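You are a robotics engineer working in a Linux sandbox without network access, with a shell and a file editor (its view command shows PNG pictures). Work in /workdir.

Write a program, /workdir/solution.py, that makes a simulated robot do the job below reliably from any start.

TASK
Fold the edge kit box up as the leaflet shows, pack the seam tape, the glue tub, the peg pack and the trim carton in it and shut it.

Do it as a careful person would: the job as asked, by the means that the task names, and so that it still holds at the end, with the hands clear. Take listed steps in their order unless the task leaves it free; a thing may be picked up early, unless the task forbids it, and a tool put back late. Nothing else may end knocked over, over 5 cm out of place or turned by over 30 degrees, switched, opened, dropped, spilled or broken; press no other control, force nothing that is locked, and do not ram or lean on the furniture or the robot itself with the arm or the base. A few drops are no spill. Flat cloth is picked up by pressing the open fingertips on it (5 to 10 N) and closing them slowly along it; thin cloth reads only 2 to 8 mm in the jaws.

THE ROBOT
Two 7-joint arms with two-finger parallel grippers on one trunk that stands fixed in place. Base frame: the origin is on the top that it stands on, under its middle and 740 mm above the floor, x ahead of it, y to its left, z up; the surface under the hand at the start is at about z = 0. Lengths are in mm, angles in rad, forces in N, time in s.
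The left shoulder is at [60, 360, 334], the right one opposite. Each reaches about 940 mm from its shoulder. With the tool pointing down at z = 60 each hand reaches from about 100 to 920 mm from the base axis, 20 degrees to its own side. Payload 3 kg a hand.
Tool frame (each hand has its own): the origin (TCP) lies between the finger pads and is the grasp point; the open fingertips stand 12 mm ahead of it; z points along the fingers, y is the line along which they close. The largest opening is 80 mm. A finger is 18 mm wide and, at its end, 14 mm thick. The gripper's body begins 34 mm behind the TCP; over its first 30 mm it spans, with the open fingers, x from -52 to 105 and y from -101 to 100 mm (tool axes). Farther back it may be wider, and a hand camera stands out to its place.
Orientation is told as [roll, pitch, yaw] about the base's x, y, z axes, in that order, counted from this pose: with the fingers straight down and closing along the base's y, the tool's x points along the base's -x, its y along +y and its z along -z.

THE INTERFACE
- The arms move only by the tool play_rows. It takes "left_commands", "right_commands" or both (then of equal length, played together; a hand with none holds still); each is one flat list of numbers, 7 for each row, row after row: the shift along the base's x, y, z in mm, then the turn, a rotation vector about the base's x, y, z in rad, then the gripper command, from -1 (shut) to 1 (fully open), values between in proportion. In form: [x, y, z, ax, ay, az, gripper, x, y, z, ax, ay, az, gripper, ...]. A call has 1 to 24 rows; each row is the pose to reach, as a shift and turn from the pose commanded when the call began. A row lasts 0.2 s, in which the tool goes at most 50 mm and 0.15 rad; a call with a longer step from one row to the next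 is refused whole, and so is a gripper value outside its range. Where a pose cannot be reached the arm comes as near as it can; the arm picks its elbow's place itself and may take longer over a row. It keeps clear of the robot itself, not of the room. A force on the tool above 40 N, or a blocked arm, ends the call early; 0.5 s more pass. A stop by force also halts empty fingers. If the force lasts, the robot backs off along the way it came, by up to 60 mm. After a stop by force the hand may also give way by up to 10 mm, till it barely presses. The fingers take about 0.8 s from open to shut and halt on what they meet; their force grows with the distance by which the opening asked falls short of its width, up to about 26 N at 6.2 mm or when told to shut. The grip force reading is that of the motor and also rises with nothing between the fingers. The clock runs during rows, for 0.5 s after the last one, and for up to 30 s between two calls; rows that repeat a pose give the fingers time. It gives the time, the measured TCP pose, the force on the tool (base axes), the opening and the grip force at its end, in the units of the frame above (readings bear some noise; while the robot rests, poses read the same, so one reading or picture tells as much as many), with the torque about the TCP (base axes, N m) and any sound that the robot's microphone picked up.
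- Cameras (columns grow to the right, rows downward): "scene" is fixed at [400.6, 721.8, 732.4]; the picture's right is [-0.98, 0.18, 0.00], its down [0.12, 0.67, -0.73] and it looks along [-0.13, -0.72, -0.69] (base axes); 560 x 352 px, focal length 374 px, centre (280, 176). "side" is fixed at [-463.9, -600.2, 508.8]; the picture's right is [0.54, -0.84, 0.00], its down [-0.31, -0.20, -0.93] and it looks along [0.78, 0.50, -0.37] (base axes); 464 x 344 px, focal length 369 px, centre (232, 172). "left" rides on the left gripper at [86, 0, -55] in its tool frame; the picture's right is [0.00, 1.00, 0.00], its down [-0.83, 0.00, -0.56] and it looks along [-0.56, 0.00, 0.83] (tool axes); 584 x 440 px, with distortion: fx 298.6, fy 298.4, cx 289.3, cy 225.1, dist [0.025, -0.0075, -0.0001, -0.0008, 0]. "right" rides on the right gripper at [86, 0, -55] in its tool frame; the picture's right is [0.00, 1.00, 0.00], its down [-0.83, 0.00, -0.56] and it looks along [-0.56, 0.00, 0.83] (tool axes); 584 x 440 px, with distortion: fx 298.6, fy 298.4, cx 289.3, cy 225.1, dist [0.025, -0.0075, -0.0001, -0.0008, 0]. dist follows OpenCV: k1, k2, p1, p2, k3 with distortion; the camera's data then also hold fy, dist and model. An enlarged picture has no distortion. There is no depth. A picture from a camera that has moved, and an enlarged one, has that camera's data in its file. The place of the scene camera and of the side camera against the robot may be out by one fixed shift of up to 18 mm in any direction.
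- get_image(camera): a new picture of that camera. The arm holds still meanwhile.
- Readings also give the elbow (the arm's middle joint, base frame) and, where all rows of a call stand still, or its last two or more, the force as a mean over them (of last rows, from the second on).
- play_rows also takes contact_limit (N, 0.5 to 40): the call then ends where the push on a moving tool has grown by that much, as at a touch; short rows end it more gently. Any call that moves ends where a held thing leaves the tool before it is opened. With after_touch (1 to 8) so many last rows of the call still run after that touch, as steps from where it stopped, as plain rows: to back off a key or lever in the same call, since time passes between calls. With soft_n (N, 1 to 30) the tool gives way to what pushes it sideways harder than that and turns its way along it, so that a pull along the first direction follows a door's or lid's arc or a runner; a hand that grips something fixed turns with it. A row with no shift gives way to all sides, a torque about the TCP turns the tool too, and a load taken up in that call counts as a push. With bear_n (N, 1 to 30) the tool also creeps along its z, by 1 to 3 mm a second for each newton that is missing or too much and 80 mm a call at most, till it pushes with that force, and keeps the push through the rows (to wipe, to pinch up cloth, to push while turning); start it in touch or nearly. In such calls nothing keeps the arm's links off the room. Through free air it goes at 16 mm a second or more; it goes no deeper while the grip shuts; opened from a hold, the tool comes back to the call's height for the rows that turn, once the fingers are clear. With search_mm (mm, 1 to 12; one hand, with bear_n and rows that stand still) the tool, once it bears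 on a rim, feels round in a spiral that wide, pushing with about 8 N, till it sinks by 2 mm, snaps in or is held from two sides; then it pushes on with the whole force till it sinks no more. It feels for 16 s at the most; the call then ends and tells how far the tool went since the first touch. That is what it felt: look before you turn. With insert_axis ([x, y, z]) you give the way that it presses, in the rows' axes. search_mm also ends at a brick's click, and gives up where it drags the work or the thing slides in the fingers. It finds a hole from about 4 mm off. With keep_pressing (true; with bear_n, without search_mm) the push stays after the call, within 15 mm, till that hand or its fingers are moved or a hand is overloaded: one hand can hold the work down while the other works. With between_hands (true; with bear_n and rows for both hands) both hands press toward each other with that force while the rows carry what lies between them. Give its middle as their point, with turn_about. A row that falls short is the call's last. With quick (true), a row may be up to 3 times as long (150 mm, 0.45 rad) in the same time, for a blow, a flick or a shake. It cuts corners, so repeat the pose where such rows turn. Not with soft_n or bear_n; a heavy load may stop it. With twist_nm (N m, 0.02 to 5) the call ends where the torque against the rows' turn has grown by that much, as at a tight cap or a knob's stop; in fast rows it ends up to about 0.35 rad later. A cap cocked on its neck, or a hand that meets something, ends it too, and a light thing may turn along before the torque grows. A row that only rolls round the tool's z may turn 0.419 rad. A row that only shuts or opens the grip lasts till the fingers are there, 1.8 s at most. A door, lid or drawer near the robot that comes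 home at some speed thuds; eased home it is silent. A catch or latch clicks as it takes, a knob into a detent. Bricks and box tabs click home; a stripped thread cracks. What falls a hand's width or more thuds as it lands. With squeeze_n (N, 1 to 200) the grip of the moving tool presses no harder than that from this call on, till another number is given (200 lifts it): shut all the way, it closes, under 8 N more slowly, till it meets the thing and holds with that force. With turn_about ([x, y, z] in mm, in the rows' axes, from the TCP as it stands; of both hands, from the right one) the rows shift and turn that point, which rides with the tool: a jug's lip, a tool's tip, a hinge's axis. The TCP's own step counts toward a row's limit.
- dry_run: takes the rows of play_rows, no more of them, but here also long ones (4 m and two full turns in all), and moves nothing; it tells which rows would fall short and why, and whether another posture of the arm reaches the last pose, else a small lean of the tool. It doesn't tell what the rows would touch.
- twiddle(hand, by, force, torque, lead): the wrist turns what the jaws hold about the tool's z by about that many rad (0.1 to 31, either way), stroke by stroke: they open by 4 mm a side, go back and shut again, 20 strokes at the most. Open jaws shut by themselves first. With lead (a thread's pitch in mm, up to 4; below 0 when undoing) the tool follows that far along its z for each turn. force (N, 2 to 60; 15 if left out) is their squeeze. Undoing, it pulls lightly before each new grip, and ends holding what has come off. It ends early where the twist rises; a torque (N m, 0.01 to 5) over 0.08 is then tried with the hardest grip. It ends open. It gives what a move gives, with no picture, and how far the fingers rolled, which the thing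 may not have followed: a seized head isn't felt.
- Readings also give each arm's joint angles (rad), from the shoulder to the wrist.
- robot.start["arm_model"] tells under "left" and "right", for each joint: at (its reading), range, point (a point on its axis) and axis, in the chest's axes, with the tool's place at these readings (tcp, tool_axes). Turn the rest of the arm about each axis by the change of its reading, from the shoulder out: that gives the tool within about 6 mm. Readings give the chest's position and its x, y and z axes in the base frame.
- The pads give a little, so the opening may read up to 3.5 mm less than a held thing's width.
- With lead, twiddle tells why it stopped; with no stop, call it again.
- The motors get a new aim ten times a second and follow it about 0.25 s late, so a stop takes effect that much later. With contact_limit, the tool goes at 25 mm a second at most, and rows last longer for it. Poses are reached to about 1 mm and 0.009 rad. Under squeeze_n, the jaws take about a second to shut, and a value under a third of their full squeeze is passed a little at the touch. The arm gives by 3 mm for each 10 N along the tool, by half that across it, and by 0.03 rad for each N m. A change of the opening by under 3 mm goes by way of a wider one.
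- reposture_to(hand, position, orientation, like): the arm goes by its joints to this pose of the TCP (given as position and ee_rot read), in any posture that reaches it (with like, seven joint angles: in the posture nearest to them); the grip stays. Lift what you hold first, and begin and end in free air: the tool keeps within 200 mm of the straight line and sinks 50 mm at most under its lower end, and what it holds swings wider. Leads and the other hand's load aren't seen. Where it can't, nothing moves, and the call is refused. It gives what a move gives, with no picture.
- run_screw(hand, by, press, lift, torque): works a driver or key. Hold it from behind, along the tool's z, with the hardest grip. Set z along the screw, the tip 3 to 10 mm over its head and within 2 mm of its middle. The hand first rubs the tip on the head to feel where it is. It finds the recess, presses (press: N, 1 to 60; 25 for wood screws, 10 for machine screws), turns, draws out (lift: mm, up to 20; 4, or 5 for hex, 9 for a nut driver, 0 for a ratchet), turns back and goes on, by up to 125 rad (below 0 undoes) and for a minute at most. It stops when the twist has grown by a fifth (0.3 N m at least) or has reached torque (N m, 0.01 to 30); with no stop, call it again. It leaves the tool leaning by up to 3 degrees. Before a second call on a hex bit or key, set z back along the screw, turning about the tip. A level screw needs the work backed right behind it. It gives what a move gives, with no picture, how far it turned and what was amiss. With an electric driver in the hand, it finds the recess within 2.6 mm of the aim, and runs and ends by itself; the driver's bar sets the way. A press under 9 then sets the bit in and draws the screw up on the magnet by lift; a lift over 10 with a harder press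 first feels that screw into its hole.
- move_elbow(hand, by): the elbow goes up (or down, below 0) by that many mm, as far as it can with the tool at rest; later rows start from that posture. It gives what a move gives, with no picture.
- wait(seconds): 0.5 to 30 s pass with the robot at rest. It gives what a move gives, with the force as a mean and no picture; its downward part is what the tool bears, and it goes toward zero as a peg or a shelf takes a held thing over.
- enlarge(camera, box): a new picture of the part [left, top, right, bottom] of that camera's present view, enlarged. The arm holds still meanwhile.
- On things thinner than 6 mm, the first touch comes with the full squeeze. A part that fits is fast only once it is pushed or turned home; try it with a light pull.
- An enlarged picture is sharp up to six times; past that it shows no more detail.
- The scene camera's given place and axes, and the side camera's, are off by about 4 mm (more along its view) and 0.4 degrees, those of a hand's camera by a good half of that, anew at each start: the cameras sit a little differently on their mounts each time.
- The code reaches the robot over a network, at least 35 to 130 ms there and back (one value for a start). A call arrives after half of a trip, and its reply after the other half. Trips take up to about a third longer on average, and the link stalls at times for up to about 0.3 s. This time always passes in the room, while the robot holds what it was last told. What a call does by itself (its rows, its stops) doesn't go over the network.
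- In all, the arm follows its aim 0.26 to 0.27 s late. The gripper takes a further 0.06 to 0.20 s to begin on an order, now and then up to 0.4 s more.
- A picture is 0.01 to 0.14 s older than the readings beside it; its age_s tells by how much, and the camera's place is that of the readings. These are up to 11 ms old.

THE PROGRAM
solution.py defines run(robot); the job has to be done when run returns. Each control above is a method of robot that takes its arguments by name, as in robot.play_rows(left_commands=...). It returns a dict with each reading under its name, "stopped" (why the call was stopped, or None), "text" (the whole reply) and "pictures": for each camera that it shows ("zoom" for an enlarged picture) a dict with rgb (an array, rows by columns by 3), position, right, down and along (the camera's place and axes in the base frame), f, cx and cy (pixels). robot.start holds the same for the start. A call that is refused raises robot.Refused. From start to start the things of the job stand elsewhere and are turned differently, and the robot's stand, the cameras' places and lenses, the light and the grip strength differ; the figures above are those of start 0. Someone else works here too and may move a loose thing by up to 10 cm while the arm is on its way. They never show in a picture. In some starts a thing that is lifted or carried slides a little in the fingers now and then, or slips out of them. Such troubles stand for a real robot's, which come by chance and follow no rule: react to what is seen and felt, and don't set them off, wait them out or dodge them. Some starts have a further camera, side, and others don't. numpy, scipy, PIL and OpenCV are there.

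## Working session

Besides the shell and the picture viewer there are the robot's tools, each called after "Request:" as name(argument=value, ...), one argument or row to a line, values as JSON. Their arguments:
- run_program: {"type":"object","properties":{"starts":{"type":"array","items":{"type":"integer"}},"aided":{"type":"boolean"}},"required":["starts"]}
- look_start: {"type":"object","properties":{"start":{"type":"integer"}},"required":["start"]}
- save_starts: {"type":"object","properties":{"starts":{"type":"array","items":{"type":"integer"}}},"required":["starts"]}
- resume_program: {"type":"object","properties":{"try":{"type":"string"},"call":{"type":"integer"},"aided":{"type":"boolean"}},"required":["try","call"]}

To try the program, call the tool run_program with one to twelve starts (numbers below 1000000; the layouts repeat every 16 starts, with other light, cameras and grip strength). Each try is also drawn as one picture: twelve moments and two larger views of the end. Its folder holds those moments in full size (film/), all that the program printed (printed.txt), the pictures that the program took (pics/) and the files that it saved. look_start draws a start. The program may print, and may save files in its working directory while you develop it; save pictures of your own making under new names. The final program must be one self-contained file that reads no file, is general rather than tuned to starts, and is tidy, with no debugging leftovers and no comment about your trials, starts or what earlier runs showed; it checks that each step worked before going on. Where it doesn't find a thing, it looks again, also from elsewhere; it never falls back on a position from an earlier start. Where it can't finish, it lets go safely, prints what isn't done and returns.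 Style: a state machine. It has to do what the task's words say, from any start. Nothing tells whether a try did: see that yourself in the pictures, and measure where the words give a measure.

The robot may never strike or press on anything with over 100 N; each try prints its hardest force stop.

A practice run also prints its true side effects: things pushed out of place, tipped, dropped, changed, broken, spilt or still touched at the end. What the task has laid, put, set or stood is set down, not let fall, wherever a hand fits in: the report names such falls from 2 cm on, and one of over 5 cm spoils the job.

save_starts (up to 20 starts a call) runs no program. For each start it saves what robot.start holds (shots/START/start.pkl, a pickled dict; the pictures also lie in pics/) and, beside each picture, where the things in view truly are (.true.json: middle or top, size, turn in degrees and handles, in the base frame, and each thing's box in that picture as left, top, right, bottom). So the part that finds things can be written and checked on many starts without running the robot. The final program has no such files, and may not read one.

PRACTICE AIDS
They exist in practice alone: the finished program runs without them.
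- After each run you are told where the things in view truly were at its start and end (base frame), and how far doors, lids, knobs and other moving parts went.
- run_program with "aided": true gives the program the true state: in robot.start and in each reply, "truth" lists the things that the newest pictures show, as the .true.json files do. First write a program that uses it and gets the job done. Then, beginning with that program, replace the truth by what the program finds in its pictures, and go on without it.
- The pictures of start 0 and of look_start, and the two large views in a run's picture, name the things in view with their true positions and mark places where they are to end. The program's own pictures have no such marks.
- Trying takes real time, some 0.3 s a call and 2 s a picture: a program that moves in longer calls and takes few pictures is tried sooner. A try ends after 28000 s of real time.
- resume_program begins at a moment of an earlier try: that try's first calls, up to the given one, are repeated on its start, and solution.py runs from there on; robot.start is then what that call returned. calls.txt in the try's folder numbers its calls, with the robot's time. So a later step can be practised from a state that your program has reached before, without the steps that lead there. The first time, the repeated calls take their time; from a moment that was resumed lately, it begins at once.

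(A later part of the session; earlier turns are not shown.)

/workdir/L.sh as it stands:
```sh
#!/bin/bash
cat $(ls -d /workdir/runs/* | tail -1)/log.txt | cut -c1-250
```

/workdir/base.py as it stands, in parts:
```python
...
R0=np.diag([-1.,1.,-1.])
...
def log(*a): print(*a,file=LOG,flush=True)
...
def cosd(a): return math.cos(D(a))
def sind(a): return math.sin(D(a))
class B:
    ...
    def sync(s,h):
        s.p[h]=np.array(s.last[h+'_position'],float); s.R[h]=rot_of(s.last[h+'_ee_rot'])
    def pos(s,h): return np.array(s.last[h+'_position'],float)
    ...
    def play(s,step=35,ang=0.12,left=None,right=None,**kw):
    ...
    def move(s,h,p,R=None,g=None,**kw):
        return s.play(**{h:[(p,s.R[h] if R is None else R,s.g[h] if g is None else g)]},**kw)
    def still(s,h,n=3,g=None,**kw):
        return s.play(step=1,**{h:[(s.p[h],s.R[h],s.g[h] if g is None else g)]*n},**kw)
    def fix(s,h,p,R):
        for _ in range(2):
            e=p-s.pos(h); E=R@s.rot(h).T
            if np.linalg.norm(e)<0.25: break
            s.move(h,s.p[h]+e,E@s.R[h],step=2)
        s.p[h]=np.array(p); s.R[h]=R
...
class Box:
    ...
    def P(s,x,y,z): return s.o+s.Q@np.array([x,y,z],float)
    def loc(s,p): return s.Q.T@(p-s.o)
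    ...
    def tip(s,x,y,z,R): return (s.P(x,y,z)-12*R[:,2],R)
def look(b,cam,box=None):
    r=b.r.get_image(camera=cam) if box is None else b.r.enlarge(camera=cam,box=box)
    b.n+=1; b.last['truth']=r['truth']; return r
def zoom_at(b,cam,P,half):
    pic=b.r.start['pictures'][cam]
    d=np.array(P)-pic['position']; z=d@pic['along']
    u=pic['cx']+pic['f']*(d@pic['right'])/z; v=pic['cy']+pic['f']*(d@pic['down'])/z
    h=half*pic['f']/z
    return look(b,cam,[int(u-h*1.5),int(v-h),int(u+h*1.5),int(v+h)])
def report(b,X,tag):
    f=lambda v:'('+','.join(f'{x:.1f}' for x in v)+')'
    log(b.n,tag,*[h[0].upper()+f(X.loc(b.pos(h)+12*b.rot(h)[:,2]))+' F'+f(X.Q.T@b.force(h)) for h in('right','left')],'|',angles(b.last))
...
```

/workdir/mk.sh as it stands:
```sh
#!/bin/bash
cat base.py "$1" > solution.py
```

```bash
cd /workdir; ./L.sh | sed 's/ L(.*) | / | /'
```

```text
3 touch L R(53.9,-257.1,237.9) F(-0.1,-0.6,0.0) |  | box 246,-175 19
4 bear R(53.8,-257.0,238.0) F(0.0,0.2,0.0) |  | box 247,-176 19
5 over R(149.8,-50.1,5.5) F(-1.1,1.1,-0.9) |  | box 247,-177 19
11 --- F8 step1 pos lean0 R(144.1,-51.2,1.8) F(7.2,-2.2,-0.2) | Rside=2 | box 247,-178 19
12 6 R(143.1,-50.6,6.7) F(6.8,-1.2,-1.1) | Rside=6 | box 247,-178 19
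13 12 R(139.3,-50.6,10.8) F(-0.6,-0.1,-0.2) |  | box 246,-178 18
19 --- F8 step1 bear lean0 R(142.0,-50.4,2.2) F(7.4,-1.7,-0.4) | Rside=2 | box 246,-179 18
20 6 R(141.6,-50.3,6.7) F(5.8,-0.3,-2.4) | Rside=7 | box 246,-179 18
21 12 R(139.9,-50.5,11.5) F(7.1,-0.3,-0.9) | Rside=10 | box 246,-180 18
27 --- F8 step2 bear lean0 R(140.9,-49.7,2.8) F(7.3,-2.0,0.2) | Rside=2 | box 245,-180 17
28 6 R(140.3,-49.5,7.1) F(7.4,-1.4,-1.9) | Rside=7 | box 245,-180 17
29 12 R(139.5,-49.3,11.5) F(5.1,-1.7,-1.5) | Rside=11 | box 245,-180 17
35 --- F8 step2 pos lean0 R(140.0,-51.4,1.5) F(7.2,-0.7,0.2) |  | box 245,-180 17
36 6 R(139.0,-51.9,6.3) F(8.7,-2.4,-1.3) | Rside=6 | box 245,-180 17
37 12 R(138.4,-51.0,11.5) F(7.2,-1.3,-1.0) | Rside=11 | box 245,-180 17
43 --- F8 step1 pos lean-10 R(139.3,-49.6,4.4) F(6.9,-1.3,0.3) | Rside=1 | box 244,-180 17
44 6 R(138.8,-50.3,8.5) F(7.6,-0.8,-1.7) | Rside=6 | box 244,-180 17
45 12 R(137.4,-50.3,13.5) F(7.1,-1.7,-1.9) | Rside=12 | box 244,-180 16
51 --- F8 step1 pos lean3 R(138.3,-49.8,3.3) F(7.1,-1.3,-0.1) | Rside=1 | box 244,-180 16
52 6 R(137.8,-50.4,7.2) F(7.2,-1.7,-1.1) | Rside=6 | box 244,-181 16
53 12 R(133.5,-50.0,12.0) F(-0.2,0.3,-0.2) |  | box 243,-181 16
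```

```bash
cd /workdir; cat > e.py <<'EOF'
def run(robot):
    b=B(robot); X=Box(robot.start)
    rep=lambda t:report(b,X,t)
    b.move('right',[380,-400,250],R0,-1)
    RL=X.R(0,25,160)
    b.play(left=[([380,0,300],R0,-1),X.tip(0,65,150,RL),X.tip(0,65,16,RL)])
    b.move('left',*X.tip(0,65,-2,RL),contact_limit=3,step=2); rep('touch L')
    b.still('left',4,bear_n=25,keep_pressing=True); rep('bear')
    y=-50
    def edge(x,z,lean):
        R=X.R(0,lean,0); return (X.P(x,y,z)-12*R[:,2]-8.5*R[:,0],R)
    b.play(right=[edge(141,100,-8),edge(141,5,-8)]); rep('over')
    look(b,'right')
    ax=[float(v) for v in X.Q@[-1,0,0]]
    b.move('right',*edge(141,-3,-8),step=1,contact_limit=2); rep('table')
    b.move('right',b.p['right']+[0,0,0.7],step=0.5)
    b.move('right',b.p['right']+X.Q@[-14,0,0],step=1,contact_limit=3); rep('edge')
    R=b.R['right']; c=X.loc(b.p['right']+12*R[:,2]+8.5*R[:,0]); log(c)
    b.move('right',*edge(c[0]-4,c[2]-2,-8),step=1); b.still('right'); rep('press')
    L=49; hx=c[0]-L
    arc=lambda a,dr=0,lean=-8,dz=-2:edge(hx+(L-dr)*cosd(a)-4,c[2]+dz+(L-dr)*sind(a),lean)
    b.play(right=[arc(5),arc(10),arc(15)],step=1.5); b.still('right'); rep('15')
    b.play(right=[arc(20,0,-6),arc(25,0,-3),arc(30,0,0)],step=1.5); b.still('right'); rep('30')
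    b.play(right=[arc(35,0,0),arc(40,0,0),arc(45,0,0)],step=1.5); b.still('right'); rep('45')
    b.play(right=[arc(50,1,0),arc(55,3,0),arc(60,6,0)],step=1.5); b.still('right'); rep('60')
    look(b,'right')
    q=X.loc(b.pos('right')); RR=X.R(0)
    b.move('right',*X.tip(q[0]+2,y,5,RR),step=2);b.still('right',5); rep('down')
    for x in (124,130,136,145):
        b.move('right',*X.tip(x,y,5,RR),step=2); b.still('right',8); rep(f'x{x}')
    for x in (130,122,112,104,97):
        b.move('right',*X.tip(x,y,6,RR),step=2); b.still('right',8); rep(f'x{x}')
    b.move('right',*X.tip(140,y,6,RR),step=5); rep(f'  back')
    b.move('right',*X.tip(105,y,6,RR),step=3)
    b.move('right',*X.tip(105,y,35,RR),step=3)
    for a in (105,120,135):
        b.move('right',*X.tip(86.5+10.5+35*cosd(a),y,1.5+35*sind(a),RR),step=2); b.still('right',8); rep(f'a{a}')
        b.move('right',*X.tip(130,y,30,RR),step=5); rep(f'  back')
    b.last=robot.wait(seconds=20); rep('waited')
    zoom_at(b,'scene',X.P(100,0,0),100)
EOF
./mk.sh e.py
```

```text
(no output)
```

Request:
run_program(
  starts=[1],
  aided=true,
)

```text
start 1: the program ran to its end; ended at 138 s after 56 calls; force stops 0; side effects: edge box is still touched; picture: runs/017_start1/film.png
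truly, at the start (base frame, mm): edge kit box middle [246.0, -175.0, 2.0], turned 19.0 degrees; seam tape middle [248.0, -511.0, 10.0], turned 173.0 degrees; edge kit box inside top [245.0, -173.0, 3.0], turned 19.0 degrees; glue tub middle [141.0, -576.0, 12.0], turned -8.0 degrees; peg pack middle [412.0, -487.0, 11.0], turned 135.0 degrees; trim carton middle [255.0, -629.0, 10.0], turned 100.0 degrees; box leaflet middle [570.0, -217.0, 133.0], turned -91.0 degrees; edge kit box right back ear middle [316.0, -39.0, 2.0], turned to 0.0 degrees (shut 90.0, open 0.0); edge kit box inner wall middle [299.0, -328.0, 2.0], turned to 0.0 degrees (shut 90.0, open 0.0); edge kit box right side middle [351.0, -138.0, 2.0], turned to 0.0 degrees (shut 90.0, open 0.0); edge kit box wall top middle [290.0, -302.0, 2.0], turned to -0.0 degrees (shut 90.0, open 0.0); edge kit box right front ear middle [386.0, -240.0, 2.0], turned to -0.0 degrees (shut 90.0, open 0.0); edge kit box right lid wing middle [272.0, 57.0, 2.0], turned to 0.0 degrees (shut 90.0, open 0.0); edge kit box front wall middle [280.0, -275.0, 2.0], turned to -0.0 degrees (shut 90.0, open 0.0); edge kit box left front ear middle [176.0, -313.0, 2.0], turned to -0.0 degrees (shut 90.0, open 0.0); edge kit box back wall middle [211.0, -75.0, 2.0], turned to -0.0 degrees (shut 90.0, open 0.0)
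truly, at the end (base frame, mm): edge kit box middle [248.0, -178.0, 1.0], turned 19.0 degrees; seam tape middle [248.0, -511.0, 10.0], turned 173.0 degrees; edge kit box inside top [247.0, -177.0, 3.0], turned 19.0 degrees; glue tub middle [141.0, -576.0, 12.0], turned -8.0 degrees; peg pack middle [412.0, -487.0, 11.0], turned 135.0 degrees; trim carton middle [255.0, -629.0, 10.0], turned 100.0 degrees; edge kit box back wall middle [214.0, -78.0, 2.0], turned to 0.3 degrees (shut 90.0, open 0.0); edge kit box right side middle [353.0, -143.0, 2.0], turned to 0.4 degrees (shut 90.0, open 0.0); edge kit box right front ear middle [388.0, -244.0, 2.0], turned to -0.0 degrees (shut 90.0, open 0.0); edge kit box left back ear middle [109.0, -114.0, 2.0], turned to 0.2 degrees (shut 90.0, open 0.0); edge kit box right back ear middle [319.0, -43.0, 2.0], turned to 0.3 degrees (shut 90.0, open 0.0); edge kit box left side middle [143.0, -214.0, 2.0], turned to 0.2 degrees (shut 90.0, open 0.0); edge kit box lid middle [181.0, 18.0, 2.0], turned to -0.3 degrees (shut 90.0, open 0.0); edge kit box front wall middle [282.0, -279.0, 2.0], turned to -0.0 degrees (shut 90.0, open 0.0); edge kit box wall top middle [291.0, -305.0, 2.0], turned to -0.0 degrees (shut 90.0, open 0.0); edge kit box left lid wing middle [85.0, -11.0, 2.0], turned to -0.0 degrees (shut 90.0, open 0.0)
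truly, parts that move: edge kit box right back ear turns from 90 (shut) to 0 (open) degrees: 0 at the start, 0 to 0.3 on the way, 0.3 at the end; edge kit box inner wall turns from 90 (shut) to 0 (open) degrees: 0 at the start, 0 to 0 on the way, -0 at the end; edge kit box right side turns from 90 (shut) to 0 (open) degrees: 0 at the start, 0 to 0.8 on the way, 0.4 at the end; edge kit box wall top turns from 90 (shut) to 0 (open) degrees: -0 at the start, -0 to -0 on the way, -0 at the end; edge kit box right front ear turns from 90 (shut) to 0 (open) degrees: -0 at the start, -0 to -0 on the way, -0 at the end; edge kit box right lid wing turns from 90 (shut) to 0 (open) degrees: 0 at the start, 0 to 0 on the way, 0 at the end; edge kit box front wall turns from 90 (shut) to 0 (open) degrees: -0 at the start, -0 to -0 on the way, -0 at the end; edge kit box left front ear turns from 90 (shut) to 0 (open) degrees: -0 at the start, -0 to -0 on the way, -0 at the end
```

```bash
cd /workdir; ./L.sh | sed 's/ L(.*) | / | /'
```

```text
3 touch L R(53.9,-256.8,238.2) F(0.4,0.1,0.6) |  | box 246,-175 19
4 bear R(53.8,-256.8,238.3) F(-0.2,0.0,0.1) |  | box 247,-176 19
5 over R(148.8,-49.7,7.5) F(-1.1,1.1,-0.9) |  | box 247,-177 19
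7 table R(149.8,-50.7,1.5) F(-0.1,-0.4,0.3) |  | box 247,-177 19
9 edge R(144.9,-50.3,3.3) F(0.1,-0.0,0.0) |  | box 247,-177 19
[136.5 -50.3   2.1]
11 press R(144.7,-50.2,2.2) F(7.4,-1.0,4.0) |  | box 247,-177 19
13 15 R(140.1,-50.0,13.3) F(-0.2,-0.0,-0.1) | Rside=1 | box 247,-178 19
15 30 R(134.8,-49.8,24.3) F(0.1,-0.1,0.2) | Rside=1 | box 247,-178 19
17 45 R(127.1,-50.1,33.5) F(0.2,-0.1,0.1) | Rside=1 | box 247,-178 19
19 60 R(113.7,-49.8,36.5) F(0.0,-0.1,0.1) | Rside=1 | box 247,-178 19
22 down R(115.9,-50.4,4.3) F(-0.0,-0.1,-0.2) | Rside=1 | box 247,-178 19
24 x124 R(123.6,-49.0,4.6) F(0.0,0.0,-0.0) | Rside=1 | box 247,-178 19
26 x130 R(130.3,-49.8,4.7) F(-0.0,0.1,0.2) | Rside=1 | box 247,-178 19
28 x136 R(136.4,-50.5,4.8) F(0.1,-0.1,-0.0) | Rside=1 | box 247,-178 19
30 x145 R(145.5,-50.4,4.7) F(0.0,0.0,-0.1) |  | box 247,-178 19
32 x130 R(130.4,-49.5,4.5) F(0.1,0.0,-0.1) |  | box 247,-178 19
34 x122 R(122.8,-50.1,4.5) F(0.1,0.0,0.2) |  | box 247,-178 19
36 x112 R(112.5,-49.8,5.6) F(0.2,-0.0,-0.0) |  | box 247,-178 19
38 x104 R(104.4,-49.7,6.1) F(0.1,-0.0,0.0) |  | box 247,-178 19
40 x97 R(97.3,-50.1,6.2) F(0.0,-0.0,-0.1) |  | box 247,-178 19
41   back R(139.7,-49.8,5.7) F(-0.6,0.5,0.0) |  | box 247,-178 19
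45 a105 R(88.2,-50.0,34.7) F(0.1,0.1,0.1) |  | box 248,-178 19
46   back R(129.4,-50.2,29.3) F(0.3,-0.0,-0.8) |  | box 248,-178 19
49 a120 R(79.5,-49.1,31.7) F(0.2,0.0,0.1) |  | box 248,-178 19
50   back R(129.7,-50.4,29.2) F(0.1,0.1,0.0) |  | box 248,-178 19
53 a135 R(72.7,-49.8,25.4) F(0.1,0.1,-0.1) |  | box 248,-178 19
54   back R(129.7,-49.6,29.2) F(-0.6,-0.3,-0.2) |  | box 248,-178 19
54 waited R(129.6,-49.6,29.6) F(0.1,-0.1,0.0) |  | box 248,-178 19
```

```bash
cd /workdir; cat > e.py <<'EOF'
def run(robot):
    b=B(robot); X=Box(robot.start)
    def rep(t): report(b,X,t+f" w{b.last['right_grip_width']} f{b.last['right_finger_force']}")
    b.move('right',[380,-400,250],R0,1)
    RL=X.R(0,15,120)
    b.play(left=[([380,0,300],R0,-1),X.tip(10,115,150,RL),X.tip(10,115,14,RL)])
    b.move('left',*X.tip(10,115,-2,RL),contact_limit=3,step=2); rep('touch L')
    b.still('left',4,bear_n=25,keep_pressing=True); rep('bear')
    y=-30
    def pad(x,z,lean,w=80):
        R=X.R(90,lean,0); return (X.P(x,y,z)-12*R[:,2]+w/2*R[:,1],R)
    b.play(right=[pad(140,100,4),pad(140,6,4)]); rep('over')
    look(b,'right')
    for F,step in ((3,1),(3,3),(2,2)):
        b.move('right',*pad(140,6,4),g=1,step=5)
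        b.move('right',*pad(140,-3,4),step=1,contact_limit=2); rep('table')
        b.move('right',b.p['right']+[0,0,0.4],step=0.5)
        b.still('right',3,g=-1,squeeze_n=F); b.still('right',3); rep(f'--- F{F} step{step}')
        p0=b.p['right'].copy(); R=b.R['right']
        for a in (6,12):
            b.move('right',p0+[0,0,49*sind(a)],step=step); rep(f'{a}')
        b.still('right',3,g=1)
EOF
./mk.sh e.py
```

```text
(no output)
```

Request:
run_program(
  starts=[1],
  aided=true,
)

```text
start 1: the program ran to its end; ended at 64 s after 30 calls; force stops 0; side effects: edge box back is still touched; picture: runs/018_start1/film.png
truly, at the start (base frame, mm): edge kit box middle [246.0, -175.0, 2.0], turned 19.0 degrees; seam tape middle [248.0, -511.0, 10.0], turned 173.0 degrees; edge kit box inside top [245.0, -173.0, 3.0], turned 19.0 degrees; glue tub middle [141.0, -576.0, 12.0], turned -8.0 degrees; peg pack middle [412.0, -487.0, 11.0], turned 135.0 degrees; trim carton middle [255.0, -629.0, 10.0], turned 100.0 degrees; box leaflet middle [570.0, -217.0, 133.0], turned -91.0 degrees; edge kit box right back ear middle [316.0, -39.0, 2.0], turned to 0.0 degrees (shut 90.0, open 0.0); edge kit box inner wall middle [299.0, -328.0, 2.0], turned to 0.0 degrees (shut 90.0, open 0.0); edge kit box right side middle [351.0, -138.0, 2.0], turned to 0.0 degrees (shut 90.0, open 0.0); edge kit box wall top middle [290.0, -302.0, 2.0], turned to -0.0 degrees (shut 90.0, open 0.0); edge kit box right front ear middle [386.0, -240.0, 2.0], turned to -0.0 degrees (shut 90.0, open 0.0); edge kit box right lid wing middle [272.0, 57.0, 2.0], turned to 0.0 degrees (shut 90.0, open 0.0); edge kit box front wall middle [280.0, -275.0, 2.0], turned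 to -0.0 degrees (shut 90.0, open 0.0); edge kit box left front ear middle [176.0, -313.0, 2.0], turned to -0.0 degrees (shut 90.0, open 0.0); edge kit box back wall middle [211.0, -75.0, 2.0], turned to -0.0 degrees (shut 90.0, open 0.0)
truly, at the end (base frame, mm): edge kit box middle [243.0, -180.0, 2.0], turned 17.0 degrees; seam tape middle [248.0, -511.0, 10.0], turned 173.0 degrees; edge kit box inside top [242.0, -178.0, 3.0], turned 17.0 degrees; glue tub middle [141.0, -576.0, 12.0], turned -8.0 degrees; peg pack middle [412.0, -487.0, 11.0], turned 135.0 degrees; trim carton middle [255.0, -629.0, 10.0], turned 100.0 degrees; edge kit box back wall middle [211.0, -79.0, 1.0], turned to -0.1 degrees (shut 90.0, open 0.0); edge kit box right side middle [349.0, -147.0, 2.0], turned to 0.0 degrees (shut 90.0, open 0.0); edge kit box right front ear middle [381.0, -249.0, 2.0], turned to 0.0 degrees (shut 90.0, open 0.0); edge kit box lid middle [181.0, 18.0, 2.0], turned to 0.7 degrees (shut 90.0, open 0.0); edge kit box right back ear middle [317.0, -46.0, 2.0], turned to 0.0 degrees (shut 90.0, open 0.0); edge kit box left back ear middle [105.0, -112.0, 2.0], turned to 0.0 degrees (shut 90.0, open 0.0); edge kit box right lid wing middle [276.0, 51.0, 2.0], turned to 0.0 degrees (shut 90.0, open 0.0); edge kit box front wall middle [274.0, -281.0, 2.0], turned to -0.0 degrees (shut 90.0, open 0.0); edge kit box left lid wing middle [83.0, -9.0, 2.0], turned to 0.0 degrees (shut 90.0, open 0.0); edge kit box wall top middle [283.0, -308.0, 2.0], turned to -0.0 degrees (shut 90.0, open 0.0)
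truly, parts that move: edge kit box right back ear turns from 90 (shut) to 0 (open) degrees: 0 at the start, 0 to 0 on the way, 0 at the end; edge kit box inner wall turns from 90 (shut) to 0 (open) degrees: 0 at the start, 0 to 0 on the way, 0 at the end; edge kit box right side turns from 90 (shut) to 0 (open) degrees: 0 at the start, 0 to 0.2 on the way, 0 at the end; edge kit box wall top turns from 90 (shut) to 0 (open) degrees: -0 at the start, -0 to -0 on the way, -0 at the end; edge kit box right front ear turns from 90 (shut) to 0 (open) degrees: -0 at the start, -0 to -0 on the way, 0 at the end; edge kit box right lid wing turns from 90 (shut) to 0 (open) degrees: 0 at the start, 0 to 0 on the way, 0 at the end; edge kit box front wall turns from 90 (shut) to 0 (open) degrees: -0 at the start, -0 to -0 on the way, -0 at the end; edge kit box left front ear turns from 90 (shut) to 0 (open) degrees: -0 at the start, -0 to -0 on the way, -0 at the end
```

```bash
cd /workdir; ./L.sh | sed 's/ L(.*) | / | /'
```

```text
3 touch L w79.8 f0.1 R(53.9,-257.2,237.7) F(-0.6,0.3,-0.6) |  | box 246,-175 19
4 bear w79.8 f0.0 R(53.8,-257.1,237.8) F(-0.1,-0.0,0.2) | lid=1 | box 246,-177 19
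5 over w79.8 f0.1 R(100.2,-30.3,9.9) F(1.1,1.0,0.4) | lid=1 | box 246,-177 19
8 table w79.8 f0.1 R(100.0,-30.4,4.3) F(0.0,-0.9,-0.3) | lid=1 | box 246,-177 19
11 --- F3 step1 w58.1 f1.8 R(101.8,-29.9,4.7) F(3.7,-0.0,-0.0) | lid=1 | box 243,-179 18
12 6 w44.2 f0.1 R(100.0,-31.3,9.3) F(0.6,-1.0,-0.2) | lid=1 | box 243,-179 18
13 12 w15.1 f0.1 R(100.1,-31.2,14.4) F(-0.1,-0.2,0.8) | lid=1 | box 243,-179 18
16 table w80.3 f0.0 R(100.8,-30.2,4.0) F(0.1,0.5,-1.0) | lid=1 | box 243,-179 18
19 --- F3 step3 w57.1 f1.8 R(101.7,-30.4,4.7) F(3.9,-0.0,-0.3) | lid=1 | box 243,-180 18
20 6 w40.2 f0.0 R(100.6,-30.4,9.7) F(-0.3,-1.1,-0.6) | lid=1 | box 243,-180 18
21 12 w25.1 f0.0 R(99.4,-30.2,14.7) F(-0.4,-0.1,0.7) | lid=1 | box 243,-180 18
24 table w79.5 f0.1 R(99.5,-30.1,3.9) F(0.9,0.7,0.3) | lid=1 | box 243,-180 18
27 --- F2 step2 w57.1 f2.1 R(101.3,-29.9,5.0) F(3.2,-0.2,0.2) | lid=1 | box 243,-180 17
28 6 w40.7 f0.0 R(99.6,-30.2,9.7) F(0.1,-0.3,-0.1) | lid=1 | box 243,-180 17
29 12 w22.5 f0.0 R(99.9,-30.1,14.9) F(0.5,-0.2,0.2) | lid=1 | box 243,-180 17
```

```bash
cd /workdir; cat > e.py <<'EOF'
def run(robot):
    b=B(robot); X=Box(robot.start)
    rep=lambda t:report(b,X,t)
    b.move('right',[380,-400,250],R0,-1)
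    RL=X.R(0,15,160)
    b.play(left=[([380,0,300],R0,-1),X.tip(0,65,150,RL),X.tip(0,65,13,RL)])
    b.move('left',*X.tip(0,65,-2,RL),contact_limit=3,step=2); rep('touch L')
    b.still('left',4,bear_n=25,keep_pressing=True); rep('bear')
    def edge(x,y,z,lean):
        R=X.R(0,lean,0); return (X.P(x,y,z)-12*R[:,2]-8.5*R[:,0],R)
    b.play(right=[edge(141,-40,100,0),edge(141,-40,5,0)])
    look(b,'right')
    ax=[float(v) for v in X.Q@[-1,0,0]]
    def meet(y,z,lean,F):
        b.move('right',*edge(140,y,5,lean),step=5); b.sync('right')
        b.move('right',*edge(139,y,z,lean),step=1); b.fix('right',*edge(139,y,z,lean))
        b.move('right',b.p['right']+X.Q@[-10,0,0],step=0.6,contact_limit=2.5); rep(f'--- z{z} lean{lean} touch')
        b.still('right',10,bear_n=F,insert_axis=ax); rep('bear')
    for z in (0.8,1.4,2.0):
        meet(-40,z,0,4)
        b.move('right',b.p['right']+X.Q@[8,0,0],step=2)
    meet(-50,0.8,0,6)
    for d in (5,5,5,-5,-5,-5,-5):
        b.move('right',b.p['right']+X.Q@[0,d,0],step=0.6,bear_n=6,insert_axis=ax); rep(f'slide{d}')
    b.move('right',b.p['right']+X.Q@[8,0,0],step=2)
    b.move('right',*edge(140,-40,8,0),step=3)
    b.move('right',*edge(105,-40,8,0),step=3)
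    b.move('right',*edge(105,-40,0,0),step=1,contact_limit=2); rep('top')
    for d in (5,5,5,-5,-5,-5,-5):
        b.move('right',b.p['right']+X.Q@[0,d,0],step=0.6,bear_n=6); rep(f'slide top{d}')
EOF
./mk.sh e.py
```

```text
(no output)
```

Request:
run_program(
  starts=[1],
  aided=true,
)

```text
start 1: the program ran to its end; ended at 99 s after 51 calls; force stops 0; side effects: edge box is still touched; edge box right side is still touched; picture: runs/019_start1/film.png
truly, at the start (base frame, mm): edge kit box middle [246.0, -175.0, 2.0], turned 19.0 degrees; seam tape middle [248.0, -511.0, 10.0], turned 173.0 degrees; edge kit box inside top [245.0, -173.0, 3.0], turned 19.0 degrees; glue tub middle [141.0, -576.0, 12.0], turned -8.0 degrees; peg pack middle [412.0, -487.0, 11.0], turned 135.0 degrees; trim carton middle [255.0, -629.0, 10.0], turned 100.0 degrees; box leaflet middle [570.0, -217.0, 133.0], turned -91.0 degrees; edge kit box right back ear middle [316.0, -39.0, 2.0], turned to 0.0 degrees (shut 90.0, open 0.0); edge kit box inner wall middle [299.0, -328.0, 2.0], turned to 0.0 degrees (shut 90.0, open 0.0); edge kit box right side middle [351.0, -138.0, 2.0], turned to 0.0 degrees (shut 90.0, open 0.0); edge kit box wall top middle [290.0, -302.0, 2.0], turned to -0.0 degrees (shut 90.0, open 0.0); edge kit box right front ear middle [386.0, -240.0, 2.0], turned to -0.0 degrees (shut 90.0, open 0.0); edge kit box right lid wing middle [272.0, 57.0, 2.0], turned to 0.0 degrees (shut 90.0, open 0.0); edge kit box front wall middle [280.0, -275.0, 2.0], turned to -0.0 degrees (shut 90.0, open 0.0); edge kit box left front ear middle [176.0, -313.0, 2.0], turned to -0.0 degrees (shut 90.0, open 0.0); edge kit box back wall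 middle [211.0, -75.0, 2.0], turned to -0.0 degrees (shut 90.0, open 0.0)
truly, at the end (base frame, mm): edge kit box middle [241.0, -183.0, 2.0], turned 14.0 degrees; seam tape middle [248.0, -511.0, 10.0], turned 173.0 degrees; edge kit box inside top [240.0, -181.0, 3.0], turned 14.0 degrees; glue tub middle [141.0, -576.0, 12.0], turned -8.0 degrees; peg pack middle [412.0, -487.0, 11.0], turned 135.0 degrees; trim carton middle [255.0, -629.0, 10.0], turned 100.0 degrees; edge kit box right side middle [348.0, -155.0, 2.0], turned to -0.0 degrees (shut 90.0, open 0.0); edge kit box back wall middle [214.0, -80.0, 2.0], turned to 0.2 degrees (shut 90.0, open 0.0); edge kit box right front ear middle [375.0, -259.0, 2.0], turned to 0.0 degrees (shut 90.0, open 0.0); edge kit box left back ear middle [107.0, -108.0, 2.0], turned to 0.2 degrees (shut 90.0, open 0.0); edge kit box right back ear middle [322.0, -53.0, 2.0], turned to 0.7 degrees (shut 90.0, open 0.0); edge kit box left side middle [133.0, -211.0, 2.0], turned to 0.1 degrees (shut 90.0, open 0.0); edge kit box lid middle [189.0, 18.0, 2.0], turned to -0.2 degrees (shut 90.0, open 0.0); edge kit box front wall middle [267.0, -286.0, 2.0], turned to -0.0 degrees (shut 90.0, open 0.0); edge kit box wall top middle [274.0, -313.0, 2.0], turned to -0.0 degrees (shut 90.0, open 0.0); edge kit box left lid wing middle [90.0, -4.0, 2.0], turned to -0.0 degrees (shut 90.0, open 0.0)
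truly, parts that move: edge kit box right back ear turns from 90 (shut) to 0 (open) degrees: 0 at the start, 0 to 0.7 on the way, 0.7 at the end; edge kit box inner wall turns from 90 (shut) to 0 (open) degrees: 0 at the start, 0 to 0 on the way, 0 at the end; edge kit box right side turns from 90 (shut) to 0 (open) degrees: 0 at the start, 0 to 2 on the way, -0 at the end; edge kit box wall top turns from 90 (shut) to 0 (open) degrees: -0 at the start, -0 to -0 on the way, -0 at the end; edge kit box right front ear turns from 90 (shut) to 0 (open) degrees: -0 at the start, -0 to -0 on the way, 0 at the end; edge kit box right lid wing turns from 90 (shut) to 0 (open) degrees: 0 at the start, 0 to 0 on the way, -0 at the end; edge kit box front wall turns from 90 (shut) to 0 (open) degrees: -0 at the start, -0 to -0 on the way, -0 at the end; edge kit box left front ear turns from 90 (shut) to 0 (open) degrees: -0 at the start, -0 to -0 on the way, -0 at the end
```

```bash
cd /workdir; ./L.sh | sed 's/ L(.*) | / | /'
```

```text
3 touch L R(53.9,-257.2,237.9) F(0.4,0.1,0.6) |  | box 245,-175 19
4 bear R(53.9,-257.3,238.0) F(-0.2,0.0,0.1) |  | box 245,-176 19
11 --- z0.8 lean0 touch R(143.4,-40.8,1.0) F(1.1,0.9,0.8) |  | box 246,-176 19
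12 bear R(142.9,-40.8,1.2) F(3.7,-0.8,0.3) | Rside=1 | box 245,-177 19
18 --- z1.4 lean0 touch R(143.0,-40.7,1.4) F(1.4,0.4,-0.4) | Rside=1 | box 246,-177 19
19 bear R(142.6,-40.6,1.5) F(4.0,-0.2,0.2) | Rside=1 | box 245,-177 19
25 --- z2.0 lean0 touch R(142.7,-41.0,1.9) F(0.1,-0.3,0.7) | Rside=1 | box 245,-177 19
26 bear R(142.4,-41.0,2.3) F(3.8,-0.9,-0.5) | Rside=1 | box 245,-178 19
32 --- z0.8 lean0 touch R(142.6,-50.5,0.7) F(0.3,-0.2,-0.2) | Rside=1 | box 245,-178 19
33 bear R(141.8,-51.0,1.4) F(5.4,-1.5,-0.7) | Rside=2 | box 245,-178 18
34 slide5 R(142.0,-46.5,1.1) F(3.1,-2.3,0.2) | Rside=1 | box 245,-178 18
35 slide5 R(142.0,-42.2,1.9) F(5.8,-3.9,-0.3) | Rside=2 | box 245,-178 18
36 slide5 R(141.8,-37.2,1.7) F(6.4,-3.7,0.6) | Rside=1 | box 245,-178 18
37 slide-5 R(140.7,-39.9,1.5) F(3.7,1.7,1.3) | Rside=1 | box 244,-179 18
38 slide-5 R(138.3,-44.5,1.6) F(4.9,3.4,0.0) | Rside=1 | box 243,-181 17
39 slide-5 R(136.1,-49.2,1.8) F(4.4,3.2,-0.4) | Rside=1 | box 242,-183 16
40 slide-5 R(133.4,-54.5,1.8) F(4.8,2.8,0.5) | Rside=1 | box 240,-183 14
44 top R(111.1,-40.5,3.3) F(-0.2,-0.3,0.4) |  | box 240,-183 14
45 slide top5 R(111.9,-36.8,3.2) F(-0.8,-3.5,5.7) |  | box 241,-183 14
46 slide top5 R(112.0,-31.9,3.3) F(0.2,-4.5,6.2) |  | box 241,-183 15
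47 slide top5 R(112.1,-27.4,3.2) F(-1.4,-3.3,6.8) |  | box 241,-183 15
48 slide top-5 R(111.9,-29.3,3.3) F(-0.2,3.0,6.2) |  | box 241,-183 15
49 slide top-5 R(112.3,-33.5,3.3) F(-0.3,5.6,5.5) |  | box 241,-183 15
50 slide top-5 R(112.3,-38.9,3.2) F(-0.1,5.0,6.0) | Rbackear=1 | box 241,-183 14
51 slide top-5 R(111.7,-43.9,3.4) F(-0.2,4.1,5.9) | Rbackear=1 | box 241,-183 14
```

```bash
cd /workdir; ls; cat base.py; cat e.py; cat mk.sh L.sh
```

```text
L.sh
base.py
e.py
kin.py
lib_img.py
mk.sh
pics
runs
shots
solution.py
start0
tmp
import numpy as np, math, json, time
from scipy.spatial.transform import Rotation as Rot
np.set_printoptions(precision=1,suppress=True,linewidth=200)
R0=np.diag([-1.,1.,-1.])
HANDS=('left','right')
LOG=open('log.txt','w')
def log(*a): print(*a,file=LOG,flush=True)
def rot_of(rpy): return Rot.from_euler('xyz',rpy).as_matrix()@R0
def rv(v): return Rot.from_rotvec(v).as_matrix()
def Rz(a): return rv([0,0,a])
def Ry(a): return rv([0,a,0])
def Rx(a): return rv([a,0,0])
D=math.radians
def cosd(a): return math.cos(D(a))
def sind(a): return math.sin(D(a))
class B:
    def __init__(s,robot):
        s.r=robot; s.last=dict(robot.start); s.p={}; s.R={}; s.g={}; s.n=0
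        for h in HANDS:
            s.sync(h); s.g[h]=min(1,max(-1,robot.start[h+'_grip_width']/40-1))
            if s.g[h]<-0.9: s.g[h]=-1
    def sync(s,h):
        s.p[h]=np.array(s.last[h+'_position'],float); s.R[h]=rot_of(s.last[h+'_ee_rot'])
    def pos(s,h): return np.array(s.last[h+'_position'],float)
    def rot(s,h): return rot_of(s.last[h+'_ee_rot'])
    def force(s,h): return np.array(s.last.get(h+'_mean force',s.last[h+'_force']),float)
    def dense(s,h,wps,step,ang):
        K=[(s.p[h],s.R[h],s.g[h])]
        for w in wps: K.append((np.array(w[0],float),w[1],w[2] if len(w)>2 else K[-1][2]))
        A=[Rot.from_matrix(b[1]@a[1].T).as_rotvec() for a,b in zip(K,K[1:])]
        L=[max(np.linalg.norm(b[0]-a[0])/step,np.linalg.norm(w)/ang,1.0 if np.linalg.norm(b[0]-a[0])+np.linalg.norm(w)<1e-6 else 0) for a,b,w in zip(K,K[1:],A)]
        C=np.r_[0,np.cumsum(L)]; T=C[-1]; ts=[]; t=0; v=0; v0=min(1,5/step)
        while t<T-1e-6:
            v=min(1,v+max(v0,0.34),max(v0,0.4*(T-t))); t=min(T,t+v); ts.append(t)
        out=[]
        for t in ts:
            i=min(len(L)-1,max(0,int(np.searchsorted(C,t-1e-9)-1))); u=(t-C[i])/max(L[i],1e-9)
            out.append((K[i][0]+(K[i+1][0]-K[i][0])*u,rv(A[i]*u)@K[i][1],K[i+1][2]))
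        return out
    def rows(s,h,ws):
        return [float(x) for p,R,g in ws for x in list(p-s.p[h])+list(Rot.from_matrix(R@s.R[h].T).as_rotvec())+[g]]
    def play(s,step=35,ang=0.12,left=None,right=None,**kw):
        P={h:s.dense(h,w,step,ang) for h,w in(('left',left),('right',right)) if w is not None}
        n=max(len(v) for v in P.values())
        for h in P: P[h]+=[P[h][-1]]*(n-len(P[h]))
        for i in range(0,n,24):
            s.last=s.r.play_rows(**{h+'_commands':s.rows(h,P[h][i:i+24]) for h in P},**kw); s.n+=1
            for h in P: s.p[h],s.R[h],s.g[h]=P[h][i:i+24][-1]
            short='out of reach' in s.last['text']
            if s.last['stopped'] or 'bear_n' in kw or short:
                for h in P: s.sync(h)
            t=s.last['text']; extra=[l for l in t.split('\n') if not l.startswith(('left_','right_','clock','chest','left joints','right joints','stops so'))]
            extra=[l[:200] for l in extra if 'as much as was asked' not in l]
            if extra: log('   NOTE',extra)
            if s.last['stopped'] or short: break
        return s.last
    def move(s,h,p,R=None,g=None,**kw):
        return s.play(**{h:[(p,s.R[h] if R is None else R,s.g[h] if g is None else g)]},**kw)
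    def still(s,h,n=3,g=None,**kw):
        return s.play(step=1,**{h:[(s.p[h],s.R[h],s.g[h] if g is None else g)]*n},**kw)
    def fix(s,h,p,R):
        for _ in range(2):
            e=p-s.pos(h); E=R@s.rot(h).T
            if np.linalg.norm(e)<0.25: break
            s.move(h,s.p[h]+e,E@s.R[h],step=2)
        s.p[h]=np.array(p); s.R[h]=R
def angles(r):
    t=r.get('truth') or []
    o={x['name'][13:].replace('right','R').replace('left','L').replace(' ',''):x['now'] for x in t if 'now' in x}
    b=[x for x in t if x['name']=='edge kit box']
    return ' '.join(f'{k}={v:.0f}' for k,v in sorted(o.items()) if abs(v)>0.5)+(f" | box {b[0]['centre'][0]:.0f},{b[0]['centre'][1]:.0f} {b[0]['yaw']:.0f}"+(f" t{b[0]['tilt']}" if b[0]['tilt'] else '') if b else '')
class Box:
    def __init__(s,r):
        b=[x for x in r['truth'] if x['name']=='edge kit box'][0]
        s.o=np.array([b['centre'][0],b['centre'][1],0.]); s.yaw=D(b['yaw']); s.Q=Rz(s.yaw)
    def P(s,x,y,z): return s.o+s.Q@np.array([x,y,z],float)
    def loc(s,p): return s.Q.T@(p-s.o)
    def R(s,yaw=0,lean=0,toward=0):
        t=D(toward); return s.Q@rv(np.array([-math.sin(t),math.cos(t),0])*D(lean))@Rz(D(yaw))@R0
    def tip(s,x,y,z,R): return (s.P(x,y,z)-12*R[:,2],R)
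def look(b,cam,box=None):
    r=b.r.get_image(camera=cam) if box is None else b.r.enlarge(camera=cam,box=box)
    b.n+=1; b.last['truth']=r['truth']; return r
def zoom_at(b,cam,P,half):
    pic=b.r.start['pictures'][cam]
    d=np.array(P)-pic['position']; z=d@pic['along']
    u=pic['cx']+pic['f']*(d@pic['right'])/z; v=pic['cy']+pic['f']*(d@pic['down'])/z
    h=half*pic['f']/z
    return look(b,cam,[int(u-h*1.5),int(v-h),int(u+h*1.5),int(v+h)])
def report(b,X,tag):
    f=lambda v:'('+','.join(f'{x:.1f}' for x in v)+')'
    log(b.n,tag,*[h[0].upper()+f(X.loc(b.pos(h)+12*b.rot(h)[:,2]))+' F'+f(X.Q.T@b.force(h)) for h in('right','left')],'|',angles(b.last))
def ang(b,name):
    for x in b.last.get('truth') or []:
        if x['name']=='edge kit box '+name: return x['now']
    return float('nan')
def run(robot):
    b=B(robot); X=Box(robot.start)
    rep=lambda t:report(b,X,t)
    b.move('right',[380,-400,250],R0,-1)
    RL=X.R(0,15,160)
    b.play(left=[([380,0,300],R0,-1),X.tip(0,65,150,RL),X.tip(0,65,13,RL)])
    b.move('left',*X.tip(0,65,-2,RL),contact_limit=3,step=2); rep('touch L')
    b.still('left',4,bear_n=25,keep_pressing=True); rep('bear')
    def edge(x,y,z,lean):
        R=X.R(0,lean,0); return (X.P(x,y,z)-12*R[:,2]-8.5*R[:,0],R)
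    b.play(right=[edge(141,-40,100,0),edge(141,-40,5,0)])
    look(b,'right')
    ax=[float(v) for v in X.Q@[-1,0,0]]
    def meet(y,z,lean,F):
        b.move('right',*edge(140,y,5,lean),step=5); b.sync('right')
        b.move('right',*edge(139,y,z,lean),step=1); b.fix('right',*edge(139,y,z,lean))
        b.move('right',b.p['right']+X.Q@[-10,0,0],step=0.6,contact_limit=2.5); rep(f'--- z{z} lean{lean} touch')
        b.still('right',10,bear_n=F,insert_axis=ax); rep('bear')
    for z in (0.8,1.4,2.0):
        meet(-40,z,0,4)
        b.move('right',b.p['right']+X.Q@[8,0,0],step=2)
    meet(-50,0.8,0,6)
    for d in (5,5,5,-5,-5,-5,-5):
        b.move('right',b.p['right']+X.Q@[0,d,0],step=0.6,bear_n=6,insert_axis=ax); rep(f'slide{d}')
    b.move('right',b.p['right']+X.Q@[8,0,0],step=2)
    b.move('right',*edge(140,-40,8,0),step=3)
    b.move('right',*edge(105,-40,8,0),step=3)
    b.move('right',*edge(105,-40,0,0),step=1,contact_limit=2); rep('top')
    for d in (5,5,5,-5,-5,-5,-5):
        b.move('right',b.p['right']+X.Q@[0,d,0],step=0.6,bear_n=6); rep(f'slide top{d}')
#!/bin/bash
cat base.py "$1" > solution.py
#!/bin/bash
cat $(ls -d /workdir/runs/* | tail -1)/log.txt | cut -c1-250
```

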